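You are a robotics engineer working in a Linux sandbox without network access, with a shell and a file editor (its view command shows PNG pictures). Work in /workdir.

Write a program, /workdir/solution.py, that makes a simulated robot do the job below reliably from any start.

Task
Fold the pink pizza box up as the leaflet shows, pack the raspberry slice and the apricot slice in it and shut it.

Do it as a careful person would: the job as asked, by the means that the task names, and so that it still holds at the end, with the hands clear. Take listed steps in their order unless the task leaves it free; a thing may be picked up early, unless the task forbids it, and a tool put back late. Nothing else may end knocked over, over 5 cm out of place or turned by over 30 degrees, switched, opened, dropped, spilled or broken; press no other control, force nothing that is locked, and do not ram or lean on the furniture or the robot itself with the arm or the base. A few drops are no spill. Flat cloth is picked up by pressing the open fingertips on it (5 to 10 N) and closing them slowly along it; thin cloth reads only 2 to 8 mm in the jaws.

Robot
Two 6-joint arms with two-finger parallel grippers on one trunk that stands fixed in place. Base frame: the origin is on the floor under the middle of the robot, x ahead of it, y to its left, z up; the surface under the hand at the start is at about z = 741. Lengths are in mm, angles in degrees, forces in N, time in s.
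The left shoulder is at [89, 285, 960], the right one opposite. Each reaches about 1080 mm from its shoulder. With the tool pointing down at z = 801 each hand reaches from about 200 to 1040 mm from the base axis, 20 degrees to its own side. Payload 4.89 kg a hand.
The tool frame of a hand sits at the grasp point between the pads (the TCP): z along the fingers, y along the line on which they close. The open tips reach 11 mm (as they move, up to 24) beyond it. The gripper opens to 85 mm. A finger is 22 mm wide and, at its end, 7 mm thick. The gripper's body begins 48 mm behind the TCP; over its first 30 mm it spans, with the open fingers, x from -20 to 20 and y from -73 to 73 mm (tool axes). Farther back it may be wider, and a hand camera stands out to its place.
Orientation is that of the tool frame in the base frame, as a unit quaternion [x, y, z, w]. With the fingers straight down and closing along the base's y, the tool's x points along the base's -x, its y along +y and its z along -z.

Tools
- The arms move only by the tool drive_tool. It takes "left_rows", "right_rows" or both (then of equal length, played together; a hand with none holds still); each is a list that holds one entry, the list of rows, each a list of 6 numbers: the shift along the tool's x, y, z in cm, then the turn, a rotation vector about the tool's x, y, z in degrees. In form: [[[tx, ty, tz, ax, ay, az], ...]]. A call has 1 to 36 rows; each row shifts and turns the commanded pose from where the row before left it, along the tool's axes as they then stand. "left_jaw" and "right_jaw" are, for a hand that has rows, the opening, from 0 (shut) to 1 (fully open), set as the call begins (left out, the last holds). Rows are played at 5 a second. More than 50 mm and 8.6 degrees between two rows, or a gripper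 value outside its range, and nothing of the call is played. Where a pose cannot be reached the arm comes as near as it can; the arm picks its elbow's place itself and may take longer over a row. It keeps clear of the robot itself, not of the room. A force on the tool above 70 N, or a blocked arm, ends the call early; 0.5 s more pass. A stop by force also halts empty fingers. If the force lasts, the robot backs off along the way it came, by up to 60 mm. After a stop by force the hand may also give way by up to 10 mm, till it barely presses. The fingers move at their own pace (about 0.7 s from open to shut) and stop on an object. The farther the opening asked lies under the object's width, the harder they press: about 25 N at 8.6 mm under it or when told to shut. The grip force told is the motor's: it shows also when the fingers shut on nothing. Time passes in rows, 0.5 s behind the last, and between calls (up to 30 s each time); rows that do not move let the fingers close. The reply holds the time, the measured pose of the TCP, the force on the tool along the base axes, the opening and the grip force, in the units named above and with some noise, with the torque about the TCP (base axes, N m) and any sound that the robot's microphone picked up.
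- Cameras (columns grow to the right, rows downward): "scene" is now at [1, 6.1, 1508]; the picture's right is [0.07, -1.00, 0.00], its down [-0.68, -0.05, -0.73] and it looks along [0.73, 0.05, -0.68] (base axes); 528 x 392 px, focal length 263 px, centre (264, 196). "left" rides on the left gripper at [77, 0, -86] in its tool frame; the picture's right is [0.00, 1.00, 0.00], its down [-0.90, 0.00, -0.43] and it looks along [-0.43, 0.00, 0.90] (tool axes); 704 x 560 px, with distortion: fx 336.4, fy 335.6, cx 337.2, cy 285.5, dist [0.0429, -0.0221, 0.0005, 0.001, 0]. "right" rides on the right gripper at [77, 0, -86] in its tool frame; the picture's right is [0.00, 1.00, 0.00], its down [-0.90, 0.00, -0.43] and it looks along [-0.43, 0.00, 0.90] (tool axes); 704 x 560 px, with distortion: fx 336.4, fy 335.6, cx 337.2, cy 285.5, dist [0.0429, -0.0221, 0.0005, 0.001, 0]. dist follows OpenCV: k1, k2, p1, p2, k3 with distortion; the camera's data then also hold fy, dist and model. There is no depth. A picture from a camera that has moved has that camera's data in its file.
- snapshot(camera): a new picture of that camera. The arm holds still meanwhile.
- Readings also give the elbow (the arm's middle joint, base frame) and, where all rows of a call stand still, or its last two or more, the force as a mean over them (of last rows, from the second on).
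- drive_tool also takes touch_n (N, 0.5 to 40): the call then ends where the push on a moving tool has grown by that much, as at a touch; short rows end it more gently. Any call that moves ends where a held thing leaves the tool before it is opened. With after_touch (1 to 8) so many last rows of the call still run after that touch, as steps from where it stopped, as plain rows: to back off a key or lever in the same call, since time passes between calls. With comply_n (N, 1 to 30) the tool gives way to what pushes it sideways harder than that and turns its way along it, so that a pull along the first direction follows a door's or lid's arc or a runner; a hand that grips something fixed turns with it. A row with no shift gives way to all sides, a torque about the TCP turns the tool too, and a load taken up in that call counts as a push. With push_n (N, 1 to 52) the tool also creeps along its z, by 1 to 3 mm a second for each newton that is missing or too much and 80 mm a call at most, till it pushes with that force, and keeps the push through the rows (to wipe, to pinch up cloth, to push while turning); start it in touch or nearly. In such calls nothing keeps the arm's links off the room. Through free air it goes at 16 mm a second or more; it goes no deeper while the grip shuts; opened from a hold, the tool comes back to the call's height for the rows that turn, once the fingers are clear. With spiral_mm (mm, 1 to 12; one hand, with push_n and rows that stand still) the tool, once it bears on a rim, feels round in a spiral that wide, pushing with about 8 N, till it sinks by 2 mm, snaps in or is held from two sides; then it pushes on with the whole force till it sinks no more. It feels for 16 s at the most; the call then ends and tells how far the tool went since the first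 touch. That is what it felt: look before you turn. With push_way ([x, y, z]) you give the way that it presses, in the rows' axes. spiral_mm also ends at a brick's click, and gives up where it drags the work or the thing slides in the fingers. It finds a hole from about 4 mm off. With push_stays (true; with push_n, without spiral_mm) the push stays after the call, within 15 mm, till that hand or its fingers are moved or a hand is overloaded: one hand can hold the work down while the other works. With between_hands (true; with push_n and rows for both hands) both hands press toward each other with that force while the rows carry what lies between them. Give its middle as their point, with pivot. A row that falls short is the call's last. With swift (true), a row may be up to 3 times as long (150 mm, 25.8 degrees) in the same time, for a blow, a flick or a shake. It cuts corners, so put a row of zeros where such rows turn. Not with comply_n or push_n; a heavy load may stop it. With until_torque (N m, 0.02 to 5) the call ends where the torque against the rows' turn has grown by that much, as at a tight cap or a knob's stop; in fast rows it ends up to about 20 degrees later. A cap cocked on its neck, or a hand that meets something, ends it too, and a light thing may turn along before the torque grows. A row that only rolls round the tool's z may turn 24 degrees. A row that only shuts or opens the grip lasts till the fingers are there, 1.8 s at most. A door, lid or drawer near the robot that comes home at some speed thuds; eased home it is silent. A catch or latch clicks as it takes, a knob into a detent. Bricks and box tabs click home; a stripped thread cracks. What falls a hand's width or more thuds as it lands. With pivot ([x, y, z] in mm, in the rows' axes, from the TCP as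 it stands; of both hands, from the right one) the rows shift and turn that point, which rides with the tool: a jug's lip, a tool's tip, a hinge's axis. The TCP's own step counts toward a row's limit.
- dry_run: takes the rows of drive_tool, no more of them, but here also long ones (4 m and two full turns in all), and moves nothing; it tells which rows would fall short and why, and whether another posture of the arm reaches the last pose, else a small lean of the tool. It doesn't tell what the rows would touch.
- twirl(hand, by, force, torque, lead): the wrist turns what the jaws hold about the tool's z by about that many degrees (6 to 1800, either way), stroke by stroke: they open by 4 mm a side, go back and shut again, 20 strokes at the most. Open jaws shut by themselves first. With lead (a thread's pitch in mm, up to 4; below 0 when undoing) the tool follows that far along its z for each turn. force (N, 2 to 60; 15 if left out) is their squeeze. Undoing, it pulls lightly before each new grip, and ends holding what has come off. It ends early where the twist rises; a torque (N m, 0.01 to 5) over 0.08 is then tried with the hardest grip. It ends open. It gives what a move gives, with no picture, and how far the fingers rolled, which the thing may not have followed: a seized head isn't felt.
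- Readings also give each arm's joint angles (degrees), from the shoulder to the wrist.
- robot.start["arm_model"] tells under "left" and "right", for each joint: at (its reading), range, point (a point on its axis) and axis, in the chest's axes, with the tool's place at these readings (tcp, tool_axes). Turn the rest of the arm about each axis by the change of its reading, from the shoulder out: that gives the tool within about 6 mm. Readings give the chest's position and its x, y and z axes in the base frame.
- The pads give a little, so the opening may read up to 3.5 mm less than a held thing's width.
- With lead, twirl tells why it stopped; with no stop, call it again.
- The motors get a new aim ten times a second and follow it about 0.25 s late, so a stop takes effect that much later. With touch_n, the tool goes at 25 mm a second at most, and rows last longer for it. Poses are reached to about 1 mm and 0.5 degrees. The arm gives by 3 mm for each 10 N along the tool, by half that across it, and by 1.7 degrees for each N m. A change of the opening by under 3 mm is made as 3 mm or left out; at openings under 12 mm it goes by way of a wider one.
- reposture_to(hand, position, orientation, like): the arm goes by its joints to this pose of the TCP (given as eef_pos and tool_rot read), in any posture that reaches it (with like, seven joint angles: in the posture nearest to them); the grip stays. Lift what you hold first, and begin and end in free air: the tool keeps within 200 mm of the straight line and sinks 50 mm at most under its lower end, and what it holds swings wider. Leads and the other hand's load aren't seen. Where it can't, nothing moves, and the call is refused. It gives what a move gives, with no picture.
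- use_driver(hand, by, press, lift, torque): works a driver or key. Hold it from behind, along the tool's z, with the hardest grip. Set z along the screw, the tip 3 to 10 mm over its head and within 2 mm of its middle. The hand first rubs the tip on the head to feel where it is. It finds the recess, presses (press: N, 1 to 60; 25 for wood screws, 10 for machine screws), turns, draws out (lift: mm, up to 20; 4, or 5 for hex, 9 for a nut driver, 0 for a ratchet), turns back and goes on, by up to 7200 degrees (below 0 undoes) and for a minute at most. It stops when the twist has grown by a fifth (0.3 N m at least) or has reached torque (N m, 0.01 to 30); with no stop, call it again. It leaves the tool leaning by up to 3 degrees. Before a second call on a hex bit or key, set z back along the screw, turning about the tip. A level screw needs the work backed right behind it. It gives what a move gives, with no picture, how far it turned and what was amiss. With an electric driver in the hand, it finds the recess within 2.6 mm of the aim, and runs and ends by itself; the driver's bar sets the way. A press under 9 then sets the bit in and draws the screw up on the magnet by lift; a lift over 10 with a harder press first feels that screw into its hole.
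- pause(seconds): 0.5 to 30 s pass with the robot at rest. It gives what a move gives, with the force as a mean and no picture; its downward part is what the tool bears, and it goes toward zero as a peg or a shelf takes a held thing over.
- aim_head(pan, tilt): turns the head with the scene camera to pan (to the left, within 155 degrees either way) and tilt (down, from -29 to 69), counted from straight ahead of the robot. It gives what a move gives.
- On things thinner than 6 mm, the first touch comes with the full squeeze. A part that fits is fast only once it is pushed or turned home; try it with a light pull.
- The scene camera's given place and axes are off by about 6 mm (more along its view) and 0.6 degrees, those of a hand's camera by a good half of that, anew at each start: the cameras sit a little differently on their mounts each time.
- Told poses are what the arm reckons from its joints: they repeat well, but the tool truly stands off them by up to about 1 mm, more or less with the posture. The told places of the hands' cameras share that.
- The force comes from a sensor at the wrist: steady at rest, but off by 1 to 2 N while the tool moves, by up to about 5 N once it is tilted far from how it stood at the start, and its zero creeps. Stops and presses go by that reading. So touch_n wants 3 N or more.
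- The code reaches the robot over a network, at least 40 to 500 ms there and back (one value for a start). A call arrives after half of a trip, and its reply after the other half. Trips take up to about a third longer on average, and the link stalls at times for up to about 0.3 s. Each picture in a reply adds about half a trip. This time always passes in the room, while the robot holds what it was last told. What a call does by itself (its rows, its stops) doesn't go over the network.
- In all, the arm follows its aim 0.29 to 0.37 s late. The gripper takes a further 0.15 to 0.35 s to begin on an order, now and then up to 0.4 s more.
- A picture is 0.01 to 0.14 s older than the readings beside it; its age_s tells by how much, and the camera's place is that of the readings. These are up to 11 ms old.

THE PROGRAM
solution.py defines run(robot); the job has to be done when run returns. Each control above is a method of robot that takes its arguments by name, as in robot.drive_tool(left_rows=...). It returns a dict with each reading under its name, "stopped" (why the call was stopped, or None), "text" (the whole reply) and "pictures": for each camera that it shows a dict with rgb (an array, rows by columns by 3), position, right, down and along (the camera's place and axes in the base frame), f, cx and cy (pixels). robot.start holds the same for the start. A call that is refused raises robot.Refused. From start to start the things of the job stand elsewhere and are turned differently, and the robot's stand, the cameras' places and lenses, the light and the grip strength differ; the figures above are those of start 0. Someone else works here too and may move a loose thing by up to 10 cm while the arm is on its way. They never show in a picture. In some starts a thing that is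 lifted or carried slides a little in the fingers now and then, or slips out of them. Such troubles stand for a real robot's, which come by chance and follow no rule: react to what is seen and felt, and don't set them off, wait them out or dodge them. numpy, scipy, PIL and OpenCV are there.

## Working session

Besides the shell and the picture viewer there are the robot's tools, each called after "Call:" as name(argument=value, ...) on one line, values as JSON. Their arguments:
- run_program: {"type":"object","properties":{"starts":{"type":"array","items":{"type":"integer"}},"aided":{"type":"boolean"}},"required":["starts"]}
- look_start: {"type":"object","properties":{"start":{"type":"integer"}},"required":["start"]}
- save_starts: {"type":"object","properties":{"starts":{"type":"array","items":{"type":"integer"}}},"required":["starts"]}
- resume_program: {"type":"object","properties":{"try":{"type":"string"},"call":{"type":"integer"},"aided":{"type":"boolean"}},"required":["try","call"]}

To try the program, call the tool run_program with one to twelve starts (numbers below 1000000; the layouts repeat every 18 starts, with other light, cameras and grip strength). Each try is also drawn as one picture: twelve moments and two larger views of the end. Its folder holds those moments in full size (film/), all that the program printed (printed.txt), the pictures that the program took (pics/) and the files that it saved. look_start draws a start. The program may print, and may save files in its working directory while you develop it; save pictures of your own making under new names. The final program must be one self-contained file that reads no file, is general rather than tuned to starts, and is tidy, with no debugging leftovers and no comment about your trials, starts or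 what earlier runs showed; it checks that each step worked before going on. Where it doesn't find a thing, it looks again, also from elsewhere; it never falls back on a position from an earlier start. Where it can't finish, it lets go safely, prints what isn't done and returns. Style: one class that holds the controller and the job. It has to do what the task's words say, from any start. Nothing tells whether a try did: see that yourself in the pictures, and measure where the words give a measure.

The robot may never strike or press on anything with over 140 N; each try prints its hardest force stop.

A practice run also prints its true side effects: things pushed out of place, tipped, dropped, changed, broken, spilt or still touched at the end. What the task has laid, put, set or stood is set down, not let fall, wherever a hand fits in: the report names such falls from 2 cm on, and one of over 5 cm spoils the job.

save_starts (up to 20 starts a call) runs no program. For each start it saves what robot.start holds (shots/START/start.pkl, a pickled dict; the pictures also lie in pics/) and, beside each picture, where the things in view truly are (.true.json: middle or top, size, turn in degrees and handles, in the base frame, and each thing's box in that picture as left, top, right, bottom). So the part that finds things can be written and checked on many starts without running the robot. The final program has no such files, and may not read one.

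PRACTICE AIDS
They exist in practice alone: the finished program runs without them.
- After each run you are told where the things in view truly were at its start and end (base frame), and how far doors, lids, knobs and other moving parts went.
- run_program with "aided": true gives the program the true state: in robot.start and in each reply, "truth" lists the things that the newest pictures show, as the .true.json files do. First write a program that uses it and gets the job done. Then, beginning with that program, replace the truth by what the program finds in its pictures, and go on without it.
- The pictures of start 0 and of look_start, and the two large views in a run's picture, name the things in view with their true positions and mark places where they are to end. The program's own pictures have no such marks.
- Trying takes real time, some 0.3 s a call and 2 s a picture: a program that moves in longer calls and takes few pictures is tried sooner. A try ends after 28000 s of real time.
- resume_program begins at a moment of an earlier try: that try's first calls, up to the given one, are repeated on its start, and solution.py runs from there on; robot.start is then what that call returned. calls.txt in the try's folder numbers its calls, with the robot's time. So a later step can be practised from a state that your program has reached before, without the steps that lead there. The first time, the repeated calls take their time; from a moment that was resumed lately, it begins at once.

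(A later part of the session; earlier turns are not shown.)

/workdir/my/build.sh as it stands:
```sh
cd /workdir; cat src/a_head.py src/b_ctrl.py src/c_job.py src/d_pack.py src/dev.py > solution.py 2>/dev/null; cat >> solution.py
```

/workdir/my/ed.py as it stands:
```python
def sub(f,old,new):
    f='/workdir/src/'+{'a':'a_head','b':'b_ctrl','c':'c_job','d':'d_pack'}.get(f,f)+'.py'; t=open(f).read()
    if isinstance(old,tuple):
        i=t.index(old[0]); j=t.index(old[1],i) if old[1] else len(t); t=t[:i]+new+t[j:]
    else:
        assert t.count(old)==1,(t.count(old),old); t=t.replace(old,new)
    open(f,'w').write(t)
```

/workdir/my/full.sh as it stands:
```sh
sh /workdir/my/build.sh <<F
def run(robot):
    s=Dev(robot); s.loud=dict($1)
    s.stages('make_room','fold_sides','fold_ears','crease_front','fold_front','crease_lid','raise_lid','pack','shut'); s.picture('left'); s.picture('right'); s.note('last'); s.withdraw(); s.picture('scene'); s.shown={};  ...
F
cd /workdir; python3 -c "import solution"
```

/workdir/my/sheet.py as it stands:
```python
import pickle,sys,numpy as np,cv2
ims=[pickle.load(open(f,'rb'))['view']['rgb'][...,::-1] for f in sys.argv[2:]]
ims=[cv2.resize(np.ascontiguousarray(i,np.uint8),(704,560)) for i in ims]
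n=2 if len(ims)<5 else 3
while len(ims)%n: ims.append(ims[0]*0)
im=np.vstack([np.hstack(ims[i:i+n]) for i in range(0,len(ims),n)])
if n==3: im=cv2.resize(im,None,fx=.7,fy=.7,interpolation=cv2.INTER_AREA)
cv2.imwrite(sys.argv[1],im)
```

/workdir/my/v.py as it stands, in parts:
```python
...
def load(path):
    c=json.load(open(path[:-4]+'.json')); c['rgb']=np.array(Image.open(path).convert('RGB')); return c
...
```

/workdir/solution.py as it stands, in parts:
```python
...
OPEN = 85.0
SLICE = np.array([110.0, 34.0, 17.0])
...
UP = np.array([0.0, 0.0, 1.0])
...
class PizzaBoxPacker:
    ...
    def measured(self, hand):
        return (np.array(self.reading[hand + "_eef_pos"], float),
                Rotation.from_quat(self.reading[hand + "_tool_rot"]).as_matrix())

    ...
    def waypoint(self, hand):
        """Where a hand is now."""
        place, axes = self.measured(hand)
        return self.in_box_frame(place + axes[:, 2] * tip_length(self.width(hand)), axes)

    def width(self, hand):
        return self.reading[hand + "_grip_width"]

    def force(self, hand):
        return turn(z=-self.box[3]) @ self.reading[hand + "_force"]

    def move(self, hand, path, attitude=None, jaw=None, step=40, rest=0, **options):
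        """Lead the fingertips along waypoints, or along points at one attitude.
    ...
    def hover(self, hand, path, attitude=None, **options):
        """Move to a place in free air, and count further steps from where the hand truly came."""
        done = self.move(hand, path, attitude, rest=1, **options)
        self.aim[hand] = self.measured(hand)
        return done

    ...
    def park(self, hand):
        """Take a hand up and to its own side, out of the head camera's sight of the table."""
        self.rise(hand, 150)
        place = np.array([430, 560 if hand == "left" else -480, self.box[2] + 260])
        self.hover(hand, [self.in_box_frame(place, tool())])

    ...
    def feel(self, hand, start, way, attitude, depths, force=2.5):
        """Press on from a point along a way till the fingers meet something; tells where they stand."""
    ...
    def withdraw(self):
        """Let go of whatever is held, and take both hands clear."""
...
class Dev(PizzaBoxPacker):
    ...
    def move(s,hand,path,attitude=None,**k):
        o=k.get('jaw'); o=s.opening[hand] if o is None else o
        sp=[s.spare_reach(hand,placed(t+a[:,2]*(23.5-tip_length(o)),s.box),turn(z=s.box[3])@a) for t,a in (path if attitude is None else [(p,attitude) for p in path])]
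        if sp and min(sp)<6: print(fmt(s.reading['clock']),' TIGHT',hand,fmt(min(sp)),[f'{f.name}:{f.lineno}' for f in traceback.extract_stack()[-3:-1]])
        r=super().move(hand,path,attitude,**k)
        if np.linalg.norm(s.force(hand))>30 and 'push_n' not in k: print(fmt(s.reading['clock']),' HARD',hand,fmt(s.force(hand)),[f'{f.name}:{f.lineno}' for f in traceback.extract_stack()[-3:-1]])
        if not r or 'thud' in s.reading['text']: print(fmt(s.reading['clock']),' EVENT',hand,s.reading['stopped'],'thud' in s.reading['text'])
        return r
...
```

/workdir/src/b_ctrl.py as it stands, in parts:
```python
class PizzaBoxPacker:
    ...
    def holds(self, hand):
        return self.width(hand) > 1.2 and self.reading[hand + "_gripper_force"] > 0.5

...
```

```bash
cd /workdir; grep -E " grip [23][0-9]" runs/0*/log.txt | cut -c6-70; python3 - <<'E'
import pickle,glob
print(sorted(pickle.load(open(f,'rb'))[h+'_gripper_force'] for f in glob.glob('/workdir/shots/*/start.pkl') for h in('left','right')))
E
```

```text
034_start2/log.txt:527.2  grip 39 39.8 0.2 [-0.6 0.1 0.8]  
034_start2/log.txt:529.2  grip 35.5 35.5 0 [-0.8 -0 0.6]  
034_start2/log.txt:531.1  grip 32 32 0.2 [-1 0.24 1.1]  
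034_start2/log.txt:533.1  grip 29 29.6 1.3 [-1.1 -0.1 0.3]  
034_start2/log.txt:580.8  grip 39 39.4 0 [-0.8 0.06 0.7]  
034_start2/log.txt:582.7  grip 35.5 35.1 0.1 [-1.1 0.22 0.3]  
034_start2/log.txt:584.7  grip 32 31.6 2.2 [-0.8 0.28 1.5]  
034_start2/log.txt:611.8  grip 39 39.4 0.1 [-1 0.64 0.4]  
034_start2/log.txt:613.7  grip 35.5 35.1 0 [-1.2 0.5 0.5]  
034_start2/log.txt:615.7  grip 32 31.2 3.3 [-1.1 -0.4 1]  
036_start2/log.txt:530.8  grip 32.7 32.8 1 [-1.1 0.62 0.2]  
036_start2/log.txt:581.8  grip 32.7 32.8 1 [-0.8 0.28 1.1]  
039_start0/log.txt:603.5  grip 32.7 33.3 1 [-0 -0.1 -0.4]  
039_start0/log.txt:650.7  grip 32.7 33.3 1.3 [0.2 -0 -0.1]  
039_start4/log.txt:739.2  grip 32.7 33.3 0.8 [-0.9 -0.4 1]  
039_start4/log.txt:783.2  grip 32.7 31.6 2.4 [0.45 0.45 0.7]  
039_start7/log.txt:607.1  grip 32.7 33.1 1.2 [0.39 0.09 1.7]  
039_start7/log.txt:639.5  grip 32.7 33.1 1.1 [0.29 -0.3 0.5]  
040_start13/log.txt:645.6  grip 32.7 33.3 1 [0.06 -0.4 0.6]  
040_start13/log.txt:682.5  grip 32.7 33.6 1 [0.07 -0.3 0.1]  
040_start14/log.txt:690.6  grip 32.7 33.3 1.2 [0.05 0.31 -0.1]  
040_start14/log.txt:733.4  grip 32.7 31.5 1.8 [0.38 0.16 0.6]  
040_start15/log.txt:675  grip 32.7 32.7 1.1 [0.51 -0.7 0.5]  
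040_start15/log.txt:717.6  grip 32.7 32.7 0.8 [-0.2 -0.7 0.4]  
040_start16/log.txt:764.1  grip 32.7 32.8 0.6 [-0.5 1.1 2]  
040_start16/log.txt:768.8  grip 32 32.5 1 [-0.6 1.2 2]  
040_start16/log.txt:825.5  grip 32.7 33.2 1 [-0.5 0.16 0.4]  
040_start17/log.txt:645.9  grip 32.7 31.6 2 [0.61 -0.8 -0.4]  
040_start17/log.txt:681.7  grip 32.7 32.8 1.2 [0.69 -0.1 0.8]  
041_start10/log.txt:615.1  grip 32.7 32.9 0.7 [-2.8 -0.2 -0.8]  
041_start10/log.txt:619.1  grip 32 32.4 1.3 [-2.8 -0.6 -0.3]  
041_start10/log.txt:655.4  grip 32.7 33.6 0.8 [-0.6 -0.6 -0.4]  
041_start11/log.txt:613.1  grip 32.7 33.2 1.2 [-0.1 0.41 0.5]  
041_start11/log.txt:647.6  grip 32.7 33.2 0.7 [-0.3 0.73 0.5]  
041_start11/log.txt:651.7  grip 32 31.2 2.5 [-0.2 0.31 0.9]  
041_start2/log.txt:615.6  grip 32.7 32.8 0.7 [-0.7 0.88 1]  
041_start2/log.txt:619.5  grip 32 32.4 1.2 [-1 0.72 0.6]  
041_start2/log.txt:655.4  grip 32.7 33.1 1.2 [-1 0.6 0.3]  
[0.0, 0.0, 0.0, 0.0, 0.0, 0.0, 0.0, 0.0, 0.0, 0.0, 0.0, 0.0, 0.0, 0.0, 0.0, 0.0, 0.0, 0.0, 0.0, 0.0, 0.0, 0.1, 0.1, 0.1, 0.1, 0.1, 0.1, 0.1, 0.1, 0.1, 0.1, 0.1, 0.1, 0.2, 0.2, 0.2]
```

```bash
cd /workdir/my; cat > e.py <<'E'
from ed import sub
sub('b','"_gripper_force"] > 0.5','"_gripper_force"] > 0.35')
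sub('b','step=40, rest=0, **options):','step=40, rest=0, carrying=False, **options):')
sub('b','''Gives False, and ends
        there, if the hand loses what it carries.
        """
        carrying = jaw is None and self.holds(hand)
''','''Gives False, and ends
        there, if a carrying hand loses its load.
        """
''')
sub('b','''                break
            # Card that''','''                return False
            # Card that''')
sub('b','        return self.holds(hand) or not carrying\n','        return True\n')
sub('c','held = self.holds("left") and self.move("left", arc, step=6, rest=2)','held = self.holds("left") and self.move("left", arc, step=6, rest=2, carrying=True) and self.holds("left")')
sub('c','self.move("left", arc[:4:-1])','self.move("left", arc[:4:-1], carrying=True)')
sub('d','attitude, step=10)\n        return False','attitude, step=10, carrying=True)\n        return False')
sub('d','_gripper_force"] > 0.7','_gripper_force"] > 0.85')
sub('d','if not self.hover(hand, [before + level], grip, step=20):','if not self.hover(hand, [before + level], grip, step=20, carrying=True):')
sub('d','''CARRY) + level], grip, step=20):
            self.move(hand, [place + level], grip, step=8, rest=2)''','''CARRY) + level], grip, step=20, carrying=True):
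            self.move(hand, [place + level], grip, step=8, rest=2, carrying=True)''')
sub('d',('    def withdraw(self):','            except (RuntimeError, self.robot.Refused) as trouble:\n                print(f"The'),'''    def withdraw(self):
        """Set down and let go of whatever is held, and take both hands clear."""
        for hand in sorted(self.aim, key=lambda hand: self.force(hand)[2]):
            try:
                self.aim[hand] = self.measured(hand)
                if self.holds(hand):
                    tip, attitude = self.waypoint(hand)
                    if self.width(hand) > SLICE[1] / 2:
                        self.feel(hand, tip, -UP, attitude, np.arange(2, tip[2], 2))
                    self.move(hand, [self.waypoint(hand)], jaw=min(self.width(hand) + 8, OPEN), rest=6)
                self.park(hand)
''')
E
python3 e.py; cd ..; sh my/full.sh ""; grep -n touch_n solution.py
```

```text
(no output)
```

Call:
run_program(starts=[19,21,23,24,26,27,30], aided=true)

```text
start 19: the program ran to its end; ended at 800 s after 338 calls; force stops 0; side effects: none; picture: runs/042_start19/film.png
truly, at the start (base frame, mm): pink pizza box middle [782.0, 186.0, 737.0], turned 5.0 degrees; raspberry slice middle [850.0, -71.0, 756.0], turned 172.0 degrees; pink pizza box inside top [782.0, 187.0, 739.0], turned 5.0 degrees; apricot slice middle [812.0, -152.0, 756.0], turned 9.0 degrees; pink pizza box left back ear middle [674.0, 265.0, 737.0], turned to 0.0 degrees (shut 90.0, open 0.0); pink pizza box left lid wing middle [676.0, 352.0, 737.0], turned to 0.0 degrees (shut 90.0, open 0.0); pink pizza box back wall middle [774.0, 274.0, 737.0], turned to -0.0 degrees (shut 90.0, open 0.0); pink pizza box lid middle [767.0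, 357.0, 737.0], turned to 0.0 degrees (shut 90.0, open 0.0); pink pizza box left side middle [681.0, 177.0, 737.0], turned to 0.0 degrees (shut 90.0, open 0.0); pink pizza box lid flap middle [761.0, 436.0, 737.0], turned to 0.0 degrees (shut 90.0, open 0.0); pink pizza box right lid wing middle [858.0, 368.0, 737.0], turned to 0.0 degrees (shut 90.0, open 0.0); pink pizza box right back ear middle [875.0, 282.0, 737.0], turned to 0.0 degrees (shut 90.0, open 0.0); pastry board middle [807.0, -107.0, 742.0], turned -84.0 degrees; pink pizza box left front ear middle [689.0, 87.0, 737.0], turned to -0.0 degrees (shut 90.0, open 0.0); pink pizza box right side middle [883.0, 194.0, 737.0], turned to 0.0 degrees (shut 90.0, open 0.0); pink pizza box front wall middle [790.0, 97.0, 737.0], turned to -0.0 degrees (shut 90.0, open 0.0)
truly, at the end (base frame, mm): pink pizza box middle [748.0, 198.0, 737.0], turned 4.0 degrees
truly, parts that move: pink pizza box left back ear turns from 90 (shut) to 0 (open) degrees: 0 at the start, -77.9 to 150.3 on the way, 89.3 at the end; pink pizza box left lid wing turns from 90 (shut) to 0 (open) degrees: 0 at the start, 0 to 161.8 on the way, 89.3 at the end; pink pizza box back wall turns from 90 (shut) to 0 (open) degrees: -0 at the start, -0.4 to 90.7 on the way, 86.7 at the end; pink pizza box lid turns from 90 (shut) to 0 (open) degrees: 0 at the start, -1.4 to 92.8 on the way, 92.8 at the end; pink pizza box left side turns from 90 (shut) to 0 (open) degrees: 0 at the start, 0 to 160.4 on the way, 88.9 at the end; pink pizza box lid flap turns from 90 (shut) to 0 (open) degrees: 0 at the start, 0 to 104.7 on the way, 86.2 at the end; pink pizza box right lid wing turns from 90 (shut) to 0 (open) degrees: 0 at the start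, 0 to 160.7 on the way, 89.5 at the end; pink pizza box right back ear turns from 90 (shut) to 0 (open) degrees: 0 at the start, -76.4 to 148.9 on the way, 89.3 at the end

start 21: the program ran to its end; ended at 769 s after 369 calls; force stops 0; side effects: none; picture: runs/042_start21/film.png
truly, at the start (base frame, mm): pink pizza box middle [831.0, 308.0, 747.0], turned 37.0 degrees; raspberry slice middle [839.0, 23.0, 766.0], turned 34.0 degrees; pink pizza box inside top [830.0, 310.0, 749.0], turned 37.0 degrees; apricot slice middle [978.0, -3.0, 766.0], turned 48.0 degrees; pink pizza box left lid wing middle [652.0, 392.0, 747.0], turned to 0.0 degrees (shut 90.0, open 0.0); pink pizza box lid flap middle [678.0, 508.0, 747.0], turned to 0.0 degrees (shut 90.0, open 0.0); pink pizza box lid middle [726.0, 445.0, 747.0], turned to 0.0 degrees (shut 90.0, open 0.0); pink pizza box left back ear middle [698.0, 317.0, 747.0], turned to 0.0 degrees (shut 90.0, open 0.0); pink pizza box back wall middle [777.0, 379.0, 747.0], turned to -0.0 degrees (shut 90.0, open 0.0); pink pizza box right lid wing middle [798.0, 503.0, 747.0], turned to 0.0 degrees (shut 90.0, open 0.0); pink pizza box left side middle [751.0, 247.0, 747.0], turned to 0.0 degrees (shut 90.0, open 0.0); pink pizza box right back ear middle [858.0, 439.0, 747.0], turned to 0.0 degrees (shut 90.0, open 0.0); pink pizza box left front ear middle [806.0, 176.0, 747.0], turned to -0.0 degrees (shut 90.0, open 0.0); pink pizza box right side middle [912.0, 370.0, 747.0], turned to 0.0 degrees (shut 90.0, open 0.0)
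truly, at the end (base frame, mm): pink pizza box middle [727.0, 266.0, 747.0], turned 30.0 degrees; pink pizza box left back ear middle [642.0, 292.0, 767.0], turned to 89.3 degrees (shut 90.0, open 0.0); pink pizza box back wall middle [691.0, 326.0, 767.0], turned to 86.7 degrees (shut 90.0, open 0.0)
truly, parts that move: pink pizza box left lid wing turns from 90 (shut) to 0 (open) degrees: 0 at the start, 0 to 161.5 on the way, 89 at the end; pink pizza box lid flap turns from 90 (shut) to 0 (open) degrees: 0 at the start, 0 to 104.1 on the way, 86.3 at the end; pink pizza box lid turns from 90 (shut) to 0 (open) degrees: 0 at the start, -1.5 to 92.8 on the way, 92.8 at the end; pink pizza box left back ear turns from 90 (shut) to 0 (open) degrees: 0 at the start, -78.5 to 148.5 on the way, 89.3 at the end; pink pizza box back wall turns from 90 (shut) to 0 (open) degrees: -0 at the start, -0.5 to 90.7 on the way, 86.7 at the end; pink pizza box right lid wing turns from 90 (shut) to 0 (open) degrees: 0 at the start, 0 to 161.7 on the way, 89.3 at the end; pink pizza box left side turns from 90 (shut) to 0 (open) degrees: 0 at the start, 0 to 160.5 on the way, 88.9 at the end; pink pizza box right back ear turns from 90 (shut) to 0 (open) degrees: 0 at the start, -77.1 to 151 on the way, 89.3 at the end

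start 23: the program ran to its end; ended at 771 s after 372 calls; force stops 0; side effects: none; picture: runs/042_start23/film.png
truly, at the start (base frame, mm): pink pizza box middle [801.0, 145.0, 742.0], turned 7.0 degrees; raspberry slice middle [844.0, -41.0, 761.0], turned -77.0 degrees; pink pizza box inside top [801.0, 147.0, 743.0], turned 7.0 degrees; apricot slice middle [843.0, -182.0, 761.0], turned 10.0 degrees; pastry board middle [837.0, -138.0, 746.0], turned -83.0 degrees; pink pizza box left lid wing middle [688.0, 307.0, 742.0], turned to 0.0 degrees (shut 90.0, open 0.0); pink pizza box left back ear middle [690.0, 220.0, 742.0], turned to 0.0 degrees (shut 90.0, open 0.0); pink pizza box inner wall middle [818.0, 12.0, 742.0], turned to 0.0 degrees (shut 90.0, open 0.0); pink pizza box left front ear middle [712.0, 43.0, 742.0], turned to -0.0 degrees (shut 90.0, open 0.0); pink pizza box lid flap middle [769.0, 395.0, 742.0], turned to 0.0 degrees (shut 90.0, open 0.0); pink pizza box lid middle [779.0, 316.0, 742.0], turned to 0.0 degrees (shut 90.0, open 0.0); pink pizza box wall top middle [815.0, 35.0, 742.0], turned to 0.0 degrees (shut 90.0, open 0.0); pink pizza box left side middle [701.0, 133.0, 742.0], turned to 0.0 degrees (shut 90.0, open 0.0); pink pizza box front wall middle [812.0, 57.0, 742.0], turned to -0.0 degrees (shut 90.0, open 0.0); pink pizza box back wall middle [790.0, 233.0, 742.0], turned to -0.0 degrees (shut 90.0, open 0.0); pink pizza box right lid wing middle [870.0, 330.0, 742.0], turned to 0.0 degrees (shut 90.0, open 0.0)
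truly, at the end (base frame, mm): pink pizza box middle [740.0, 194.0, 742.0], turned 6.0 degrees
truly, parts that move: pink pizza box left lid wing turns from 90 (shut) to 0 (open) degrees: 0 at the start, 0 to 161.8 on the way, 89.2 at the end; pink pizza box left back ear turns from 90 (shut) to 0 (open) degrees: 0 at the start, -78.9 to 150.8 on the way, 89.3 at the end; pink pizza box inner wall turns from 90 (shut) to 0 (open) degrees: 0 at the start, 0 to 108.3 on the way, 97 at the end; pink pizza box left front ear turns from 90 (shut) to 0 (open) degrees: -0 at the start, -78.9 to 170 on the way, 89.5 at the end; pink pizza box lid flap turns from 90 (shut) to 0 (open) degrees: 0 at the start, 0 to 105.2 on the way, 86.2 at the end; pink pizza box lid turns from 90 (shut) to 0 (open) degrees: 0 at the start, -1.5 to 92.9 on the way, 92.8 at the end; pink pizza box wall top turns from 90 (shut) to 0 (open) degrees: 0 at the start, 0 to 98.4 on the way, 82 at the end; pink pizza box left side turns from 90 (shut) to 0 (open) degrees: 0 at the start, 0 to 160.7 on the way, 88.9 at the end

start 24: the program ran to its end; ended at 803 s after 357 calls; force stops 0; side effects: none; picture: runs/042_start24/film.png
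truly, at the start (base frame, mm): pink pizza box middle [821.0, 61.0, 748.0], turned -3.0 degrees; raspberry slice middle [778.0, -123.0, 767.0], turned -47.0 degrees; pink pizza box inside top [821.0, 63.0, 749.0], turned -3.0 degrees; apricot slice middle [804.0, -269.0, 767.0], turned 0.0 degrees; pink pizza box left back ear middle [725.0, 154.0, 748.0], turned to 0.0 degrees (shut 90.0, open 0.0); pastry board middle [806.0, -224.0, 752.0], turned -93.0 degrees; pink pizza box left lid wing middle [738.0, 240.0, 748.0], turned to 0.0 degrees (shut 90.0, open 0.0); pink pizza box left side middle [720.0, 66.0, 748.0], turned to 0.0 degrees (shut 90.0, open 0.0); pink pizza box left front ear middle [715.0, -24.0, 748.0], turned to -0.0 degrees (shut 90.0, open 0.0); pink pizza box inner wall middle [814.0, -73.0, 748.0], turned to 0.0 degrees (shut 90.0, open 0.0); pink pizza box back wall middle [825.0, 150.0, 748.0], turned to -0.0 degrees (shut 90.0, open 0.0); pink pizza box lid middle [830.0, 233.0, 748.0], turned to 0.0 degrees (shut 90.0, open 0.0); pink pizza box wall top middle [815.0, -50.0, 748.0], turned to 0.0 degrees (shut 90.0, open 0.0); pink pizza box front wall middle [816.0, -28.0, 748.0], turned to -0.0 degrees (shut 90.0, open 0.0); pink pizza box lid flap middle [834.0, 312.0, 748.0], turned to 0.0 degrees (shut 90.0, open 0.0)
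truly, at the end (base frame, mm): pink pizza box middle [773.0, 148.0, 748.0], turned -5.0 degrees
truly, parts that move: pink pizza box left back ear turns from 90 (shut) to 0 (open) degrees: 0 at the start, -78.3 to 150.7 on the way, 89.3 at the end; pink pizza box left lid wing turns from 90 (shut) to 0 (open) degrees: 0 at the start, 0 to 159.7 on the way, 88.7 at the end; pink pizza box left side turns from 90 (shut) to 0 (open) degrees: 0 at the start, 0 to 160.5 on the way, 88.9 at the end; pink pizza box left front ear turns from 90 (shut) to 0 (open) degrees: -0 at the start, -78.3 to 168 on the way, 89.5 at the end; pink pizza box inner wall turns from 90 (shut) to 0 (open) degrees: 0 at the start, 0 to 109.3 on the way, 95.2 at the end; pink pizza box back wall turns from 90 (shut) to 0 (open) degrees: -0 at the start, -0.3 to 90.7 on the way, 86.7 at the end; pink pizza box lid turns from 90 (shut) to 0 (open) degrees: 0 at the start, -1.5 to 92.8 on the way, 92.8 at the end; pink pizza box wall top turns from 90 (shut) to 0 (open) degrees: 0 at the start, 0 to 98.6 on the way, 83.8 at the end

start 26: the program ran to its end; ended at 702 s after 354 calls; force stops 0; side effects: none; picture: runs/042_start26/film.png
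truly, at the start (base frame, mm): pink pizza box middle [793.0, 204.0, 750.0], turned 16.0 degrees; raspberry slice middle [714.0, -50.0, 769.0], turned -134.0 degrees; pink pizza box inside top [792.0, 206.0, 751.0], turned 16.0 degrees; apricot slice middle [801.0, -128.0, 769.0], turned 6.0 degrees; pink pizza box left back ear middle [672.0, 262.0, 750.0], turned to 0.0 degrees (shut 90.0, open 0.0); pink pizza box left lid wing middle [658.0, 348.0, 750.0], turned to 0.0 degrees (shut 90.0, open 0.0); pink pizza box left side middle [695.0, 177.0, 750.0], turned to 0.0 degrees (shut 90.0, open 0.0); pink pizza box lid middle [747.0, 370.0, 750.0], turned to 0.0 degrees (shut 90.0, open 0.0); pink pizza box back wall middle [769.0, 290.0, 750.0], turned to -0.0 degrees (shut 90.0, open 0.0); pink pizza box lid flap middle [726.0, 446.0, 750.0], turned to 0.0 degrees (shut 90.0, open 0.0); pastry board middle [799.0, -83.0, 754.0], turned -87.0 degrees; pink pizza box left front ear middle [720.0, 90.0, 750.0], turned to -0.0 degrees (shut 90.0, open 0.0); pink pizza box right lid wing middle [834.0, 397.0, 750.0], turned to 0.0 degrees (shut 90.0, open 0.0); pink pizza box front wall middle [817.0, 119.0, 750.0], turned to -0.0 degrees (shut 90.0, open 0.0); pink pizza box right back ear middle [866.0, 316.0, 750.0], turned to 0.0 degrees (shut 90.0, open 0.0); pink pizza box wall top middle [823.0, 97.0, 750.0], turned to 0.0 degrees (shut 90.0, open 0.0)
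truly, at the end (base frame, mm): pink pizza box middle [722.0, 220.0, 750.0], turned 3.0 degrees; pink pizza box left back ear middle [659.0, 283.0, 769.0], turned to 89.3 degrees (shut 90.0, open 0.0)
truly, parts that move: pink pizza box left back ear turns from 90 (shut) to 0 (open) degrees: 0 at the start, -78.9 to 149.5 on the way, 89.3 at the end; pink pizza box left lid wing turns from 90 (shut) to 0 (open) degrees: 0 at the start, 0 to 161.9 on the way, 88.9 at the end; pink pizza box left side turns from 90 (shut) to 0 (open) degrees: 0 at the start, 0 to 160.8 on the way, 88.9 at the end; pink pizza box lid turns from 90 (shut) to 0 (open) degrees: 0 at the start, -1.2 to 92.8 on the way, 92.8 at the end; pink pizza box back wall turns from 90 (shut) to 0 (open) degrees: -0 at the start, -0.3 to 90.7 on the way, 86.7 at the end; pink pizza box lid flap turns from 90 (shut) to 0 (open) degrees: 0 at the start, 0 to 105.7 on the way, 86.1 at the end; pink pizza box left front ear turns from 90 (shut) to 0 (open) degrees: -0 at the start, -78.9 to 166.7 on the way, 89.5 at the end; pink pizza box right lid wing turns from 90 (shut) to 0 (open) degrees: 0 at the start, 0 to 163.4 on the way, 89.7 at the end

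start 27: the program ran to its end; ended at 822 s after 352 calls; force stops 0; side effects: none; picture: runs/042_start27/film.png
truly, at the start (base frame, mm): pink pizza box middle [798.0, 27.0, 749.0], turned 22.0 degrees; raspberry slice middle [797.0, -190.0, 768.0], turned 75.0 degrees; pink pizza box inside top [798.0, 28.0, 751.0], turned 22.0 degrees; apricot slice middle [832.0, -313.0, 768.0], turned -5.0 degrees; pink pizza box left lid wing middle [648.0, 154.0, 749.0], turned to 0.0 degrees (shut 90.0, open 0.0); pink pizza box left back ear middle [672.0, 70.0, 749.0], turned to 0.0 degrees (shut 90.0, open 0.0); pastry board middle [838.0, -268.0, 754.0], turned -98.0 degrees; pink pizza box lid middle [734.0, 186.0, 749.0], turned to 0.0 degrees (shut 90.0, open 0.0); pink pizza box left side middle [705.0, -11.0, 749.0], turned to 0.0 degrees (shut 90.0, open 0.0); pink pizza box lid flap middle [704.0, 260.0, 749.0], turned to 0.0 degrees (shut 90.0, open 0.0); pink pizza box back wall middle [765.0, 109.0, 749.0], turned to -0.0 degrees (shut 90.0, open 0.0); pink pizza box right lid wing middle [818.0, 223.0, 749.0], turned to 0.0 degrees (shut 90.0, open 0.0); pink pizza box left front ear middle [739.0, -95.0, 749.0], turned to -0.0 degrees (shut 90.0, open 0.0); pink pizza box right back ear middle [859.0, 146.0, 749.0], turned to 0.0 degrees (shut 90.0, open 0.0); pink pizza box front wall middle [832.0, -56.0, 749.0], turned to -0.0 degrees (shut 90.0, open 0.0); pink pizza box inner wall middle [849.0, -98.0, 749.0], turned to 0.0 degrees (shut 90.0, open 0.0)
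truly, at the end (base frame, mm): pink pizza box middle [773.0, 111.0, 749.0], turned 6.0 degrees
truly, parts that move: pink pizza box left lid wing turns from 90 (shut) to 0 (open) degrees: 0 at the start, 0 to 162.5 on the way, 89.4 at the end; pink pizza box left back ear turns from 90 (shut) to 0 (open) degrees: 0 at the start, -78.4 to 148.9 on the way, 89.3 at the end; pink pizza box lid turns from 90 (shut) to 0 (open) degrees: 0 at the start, -1.6 to 92.9 on the way, 92.9 at the end; pink pizza box left side turns from 90 (shut) to 0 (open) degrees: 0 at the start, 0 to 160.6 on the way, 88.9 at the end; pink pizza box lid flap turns from 90 (shut) to 0 (open) degrees: 0 at the start, 0 to 101.6 on the way, 86.2 at the end; pink pizza box back wall turns from 90 (shut) to 0 (open) degrees: -0 at the start, -0.3 to 90.7 on the way, 86.7 at the end; pink pizza box right lid wing turns from 90 (shut) to 0 (open) degrees: 0 at the start, 0 to 160 on the way, 89 at the end; pink pizza box left front ear turns from 90 (shut) to 0 (open) degrees: -0 at the start, -78.4 to 167.8 on the way, 89.5 at the end

start 30: the program ran to its end; ended at 410 s after 198 calls; force stops 1, the hardest at 70 N; side effects: none; picture: runs/042_start30/film.png
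truly, at the start (base frame, mm): pink pizza box middle [803.0, 207.0, 744.0], turned 11.0 degrees; raspberry slice middle [852.0, 20.0, 763.0], turned 144.0 degrees; pink pizza box inside top [803.0, 209.0, 745.0], turned 11.0 degrees; apricot slice middle [867.0, -117.0, 763.0], turned 14.0 degrees; pink pizza box left back ear middle [687.0, 274.0, 744.0], turned to 0.0 degrees (shut 90.0, open 0.0); pink pizza box left lid wing middle [680.0, 361.0, 744.0], turned to 0.0 degrees (shut 90.0, open 0.0); pink pizza box left side middle [704.0, 188.0, 744.0], turned to 0.0 degrees (shut 90.0, open 0.0); pink pizza box left front ear middle [722.0, 100.0, 744.0], turned to -0.0 degrees (shut 90.0, open 0.0); pink pizza box lid middle [770.0, 376.0, 744.0], turned to 0.0 degrees (shut 90.0, open 0.0); pink pizza box back wall middle [786.0, 294.0, 744.0], turned to -0.0 degrees (shut 90.0, open 0.0); pastry board middle [859.0, -73.0, 748.0], turned -79.0 degrees; pink pizza box lid flap middle [755.0, 454.0, 744.0], turned to 0.0 degrees (shut 90.0, open 0.0); pink pizza box inner wall middle [829.0, 76.0, 744.0], turned to 0.0 degrees (shut 90.0, open 0.0)
truly, at the end (base frame, mm): pink pizza box middle [730.0, 222.0, 744.0], turned 9.0 degrees; raspberry slice middle [852.0, 20.0, 763.0], turned 144.0 degrees; pink pizza box inside top [730.0, 224.0, 745.0], turned 9.0 degrees; apricot slice middle [867.0, -117.0, 763.0], turned 14.0 degrees; pink pizza box left lid wing middle [612.0, 380.0, 744.0], turned to 0.0 degrees (shut 90.0, open 0.0); pink pizza box lid flap middle [690.0, 471.0, 744.0], turned to 0.0 degrees (shut 90.0, open 0.0); pink pizza box lid middle [703.0, 393.0, 744.0], turned to -0.0 degrees (shut 90.0, open 0.0); pink pizza box left back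 ear middle [660.0, 283.0, 763.0], turned to 77.5 degrees (shut 90.0, open 0.0)
truly, parts that move: pink pizza box left back ear turns from 90 (shut) to 0 (open) degrees: 0 at the start, -78.9 to 148.1 on the way, 77.5 at the end; pink pizza box left lid wing turns from 90 (shut) to 0 (open) degrees: 0 at the start, 0 to 0 on the way, 0 at the end; pink pizza box left side turns from 90 (shut) to 0 (open) degrees: 0 at the start, 0 to 160.9 on the way, 90.7 at the end; pink pizza box left front ear turns from 90 (shut) to 0 (open) degrees: -0 at the start, -78.9 to 167.2 on the way, 88.3 at the end; pink pizza box lid turns from 90 (shut) to 0 (open) degrees: 0 at the start, -0.1 to 0 on the way, -0 at the end; pink pizza box back wall turns from 90 (shut) to 0 (open) degrees: -0 at the start, -0.3 to 1.8 on the way, 0 at the end; pink pizza box lid flap turns from 90 (shut) to 0 (open) degrees: 0 at the start, 0 to 0 on the way, 0 at the end; pink pizza box inner wall turns from 90 (shut) to 0 (open) degrees: 0 at the start, 0 to 82.1 on the way, 44.5 at the end
```

```bash
cd /workdir; python3 my/sm.py 042; sed -n '/== crease_front/,$p' runs/042_start30/log.txt | cut -c1-200; grep -h -E "EVENT|LOST|HARD|TIGHT" runs/042*/log.txt | cut -c1-120
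```

```text
19:   |pr2 ov4 91/90 |ea4 86/83/80/79/90/87 |sw1 90/90/23 |pi4 se1 90/90/83 |pr3 ov4 91/90/45 |sw1 42/11/89 |ch2 pu2  |ro1 87/93/86/89/90 | share 0.91  OK 785.1
21:   |pr2 ov6 93/92 |ea4 87/87/79/80/89/89 |sw1 90/92/16 |pi6 se1 91/92/81 |pr3 ov4 90/90/44 |sw1 42/11/90 |ch2 pu2  |ro1 87/93/86/90/90 | share 0.84  OK 757.2
23:   |pr2 ov6 92/91 |ea4 87/84/79/80/90/88 |sw1 90/91/22 |pi3 se1 90/91/82 |pr3 ov4 90/88/44 |sw1 42/11/90 |ch3 pu2  |ro1 87/93/86/90/88 | share 0.85  OK 758.5
24:   |pr2 ov6 93/92 |ea4 88/86/80/80/89/89 |sw1 90/92/22 |pi2 se1 90/92/84 |pr3 ov4 89/91/45 |sw1 42/10/89 |ch3 pu2  |ro1 87/93/86/89/91 | share 0.86  OK 788.4
26:   |pr2 ov6 92/92 |ea4 88/85/79/79/88/88 |sw1 90/91/23 |pi2 se1 90/91/82 |pr3 ov4 90/90/44 |sw1 41/11/90 |ch2 pu2  |ro1 87/93/86/90/90 | share 0.89  OK 691.6
27:   |pr2 ov5 90/92 |ea4 85/86/79/79/90/89 |sw1 90/92/23 |pi6 se1 90/92/86 |pr3 ov4 90/90/44 |sw1 42/11/90 |ch2 pu2  |ro1 87/93/86/89/90 | share 0.57  OK 808.7
30:   |pr2 ov6 93/92 |ea4 87/86/78/78/88/87 |sw1 90/91/23 |pi6 90/91/0 | share 0.93  FAILED the right arm was held up (stopped in row 1 (left hand): the force on the tool passed its  ['fold_front:906', 'pinch_front:
== crease_front 262.2
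270 v28 look left 1 [-0.1 -0.2 -0.2] [87.9 86.3]  
275.5 v29 look left 1 [0.18 -0.2 -0] [88.1 86.6]  
275.5  hold right [-0.3 0.7 -0.6] [-0.5 1 42.9]  
280.9  nudge [8 -1.2 0.3]  
287.6  nudge [-9.2 0.5 2.1]  
297.8  grip 3.1 [-1.9 -0.7 0.2] 15.3  
303.1  swung True [0.19 2.8 -1.5] 2.9 None  
309.7  down [-0.1 -1 0.3]  
317 v30 look left 1 [-0.1 -0.1 -0.1] [23.9 90.9 91.5] | nS=89.8 fS=90.9 front=22.8
== fold_front 317.0
324.4 v31 look right 0.99 [-0.4 0.35 0.2] [22.8 90.4 92.2]  
329.8 v32 look right 0.99 [0.04 -0.1 -0] [22.7 90.3 92.3]  
329.8  hold left [-0.8 0.63 -0.7] [-3.2 0.07 44.3]  
337.6  stand front [0.05 -1.4 -0.1]  
342.8  roll [-0.1 4.1 5]  
345.3  rolled  
355.3  close [0.09 -2.4 -1.5] 52.8  
357.1  close [-0.6 -2.5 -1.7] 37.6  
359.2  bend 10 [1.6 -2.2 1.9] 37.6  
361  bend 30 [0.58 -3.6 3.9] 33.6  
362.7  bend 48 [0.73 -3.9 5.6] 29.2  
365.4  bend 62 [-1.2 -4.4 5.8] 23.6  
367.4  pinch 0 [0.54 -60.3 14.6] [-1 -2.6 4.8] 20.4  
369.3  pinch 2 [0.63 -60.6 14.6] [0.9 2.8 -0.2] 19.9  
371.3  pinch 4 [0.91 -61 14.5] [1.3 2.6 -0.4] 19.6  
373.2  pinch 6 [0.71 -61.6 15.7] [1.6 3.3 -0.6] 18.8  
375.2  pinch 8 [0.63 -62.1 17.3] [1.8 3.9 -0.7] 17.6  
377.1  pinch 10 [0.46 -62.5 19.1] [2.2 4.4 -0.6] 16.8  
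FAILED the right arm was held up (stopped in row 1 (left hand): the force on the tool passed its  ['fold_front:906', 'pinch_front:897', 'move:1184', 'move:426']
clock: 378.5
left_eef_pos: [719.1, 279.3, 771.2]
left_tool_rot: [0.621, 0.739, -0.162, 0.206]
left_force: [-2.8, -1.1, 5.0]
left_mean force: [-0.93, -1.95, 44.75]
left_torque: [0.1, 0.02, 0.04]
left_grip_width: 0.0
left_gripper_force: 10.5
left_joint angles: [-10.3, 40.3, 0.0, 100.9, 142.0, 59.5, -90.3]
left_elbow: [332.0, 463.0, 1283.9]
right_eef_pos: [740.9, 161.4, 784.1]
right_tool_rot: [-0.085
378.5  last | fF=89.3 front=85 top=78.1 inner=62.5
395.4  feel 18 [-1.5 0.31 -16.5] [-0.5 0.28 1.7]  
409.5  END | nS=90.7 fS=90.6 nB=77.5 fB=78 nF=89.3 fF=89.3 front=85 top=78.1 inner=62.5
386  EVENT right stopped in row 5 ( False True  
640.2  EVENT right stopped in row 6 ( False False  
691.8  EVENT right stopped in row 6 ( False False  
46.5  EVENT left stopped in row 3 ( False False  
368.1  EVENT right stopped in row 5 ( False True  
626.8  EVENT right stopped in row 9 ( True False  
626.8  LOST right stopped in row 9 (right hand): the held thing left the tool; the commanded pose is now the measured on
701.3  EVENT right stopped in row 8 ( True True  
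54  EVENT left stopped in row 3 ( False False  
68.4  EVENT left stopped in row 3 ( False False  
346.7  EVENT right stopped in row 5 ( False True  
350  EVENT right stopped in row 5 ( False True  
352.2  EVENT right stopped in row 3 ( False True  
362.3  HARD right [-5.8 0.08 32.1] ['fold_front:906', 'pinch_front:894']
587.3  EVENT right stopped in row 6 ( False False  
675.9  EVENT left stopped in row 2 ( False False  
397.8  EVENT right stopped in row 7 ( False True  
687.3  EVENT right stopped in row 5 ( False False  
```

```bash
cd /workdir; sed -n '170,186p' runs/042_start30/calls.txt | cut -c1-330; ls runs/042_start30/v03[3-9]*; python3 my/sheet.py /tmp/s.png runs/042_start30/v033* runs/042_start30/v034*; for s in 21 27 19; do grep -E " (pinch|centred|seat|press|grip [23]\.)" runs/042_start$s/log.txt | cut -c1-100; done
```

```text
170 362.7 s drive_tool
171 365.4 s drive_tool
172 367.4 s drive_tool
173 369.3 s drive_tool
174 371.3 s drive_tool
175 373.2 s drive_tool
176 375.2 s drive_tool
177 377.1 s drive_tool
178 378.5 s drive_tool
179 378.6 s snapshot
180 378.7 s snapshot
181 378.9 s snapshot
182 379.1 s snapshot
183 380.5 s drive_tool
184 382.0 s drive_tool
185 383.6 s drive_tool
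186 385.1 s drive_tool
runs/042_start30/v033_left.pkl
runs/042_start30/v034_right.pkl
runs/042_start30/v035_left.pkl
runs/042_start30/v036_right.pkl
runs/042_start30/v037_scene.pkl
317.6  grip 3.2 [0.31 -2.6 1.8] 14.7  
387.3  pinch 0 [0.01 -62.3 16.3] [1.2 2.8 2] 18.9  
389.3  pinch 2 [-0.1 -62.8 16.3] [3.1 4.3 -0.2] 18.4  
391.3  pinch 4 [-0.2 -63.3 16.8] [3 4.5 -2.2] 17.6  
393.2  pinch 6 [-0.7 -63.5 18.1] [3 5.6 -3.3] 16.7  
395.8  pinch 8 [-0.4 -65 20.3] [3.2 3.2 -4.1] 11.9  
397.8  pinch 10 [-0.4 -65.6 22.7] [-1.7 2 -7.2] 10  
399.2  centred [-0.2 -65.6 23] [-0.1 4.4 -7.2] 10  
401.9  seat [0.4 -66.7 16.6] [-9.1 0.64 13.8] 9.2 0  
412.4  press [-1 2.2 12.5] True  
577.2  grip 3.2 [-0.6 -1.8 0.8] 14.8  
329.8  grip 3.1 [2.9 1.7 -2.2] 21.6  
406.9  pinch 0 [1.1 -61.1 14.6] [1.9 2.7 4.4] 19.9  
409.1  pinch 2 [0.88 -61.4 14.6] [2 4.5 0.1] 19.9  
411.3  pinch 4 [0.64 -62.2 15.4] [1.6 2.9 -1.2] 18.9  
413.5  pinch 6 [0.61 -63 17.1] [-1.3 2.9 -2.8] 16.8  
415.7  pinch 8 [0.55 -63.6 18.2] [1.7 5.5 -4.8] 14.7  
417.9  pinch 10 [0.53 -65.8 19.8] [-0.5 -1.8 -7.2] 9.7  
419.4  centred [0.41 -65.9 19.3] [3.2 2.6 -7.9] 9.7  
422.4  seat [0.33 -66.5 14.6] [-8.8 -2.8 20.2] 9.7 0  
433.8  press [-0.7 1.7 16.4] False  
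612  grip 2.7 [1.8 1.3 -1.6] 21.6  
315.4  grip 2.8 [1.3 -0.1 2.3] 28.1  
393.3  pinch 0 [0.51 -61.1 15.2] [1.3 2 2.4] 18.8  
395.5  pinch 2 [0.46 -61.8 15.5] [2 4.1 -1.2] 17.5  
397.8  pinch 4 [0.35 -62.6 16] [1.2 4.7 -2.8] 16.8  
400  pinch 6 [0.3 -65.5 17.4] [3 0.69 -4.1] 9.2  
401.6  centred [0.35 -65.6 17.2] [0.17 2.3 -5.8] 9.2  
404.6  seat [0.44 -65.7 15.7] [-7.3 -3.4 27.3] 9.2 0  
416.2  press [-4.3 -0.2 15.3] True  
595.7  grip 2.8 [-0.7 -0.7 1.6] 27.8  
```

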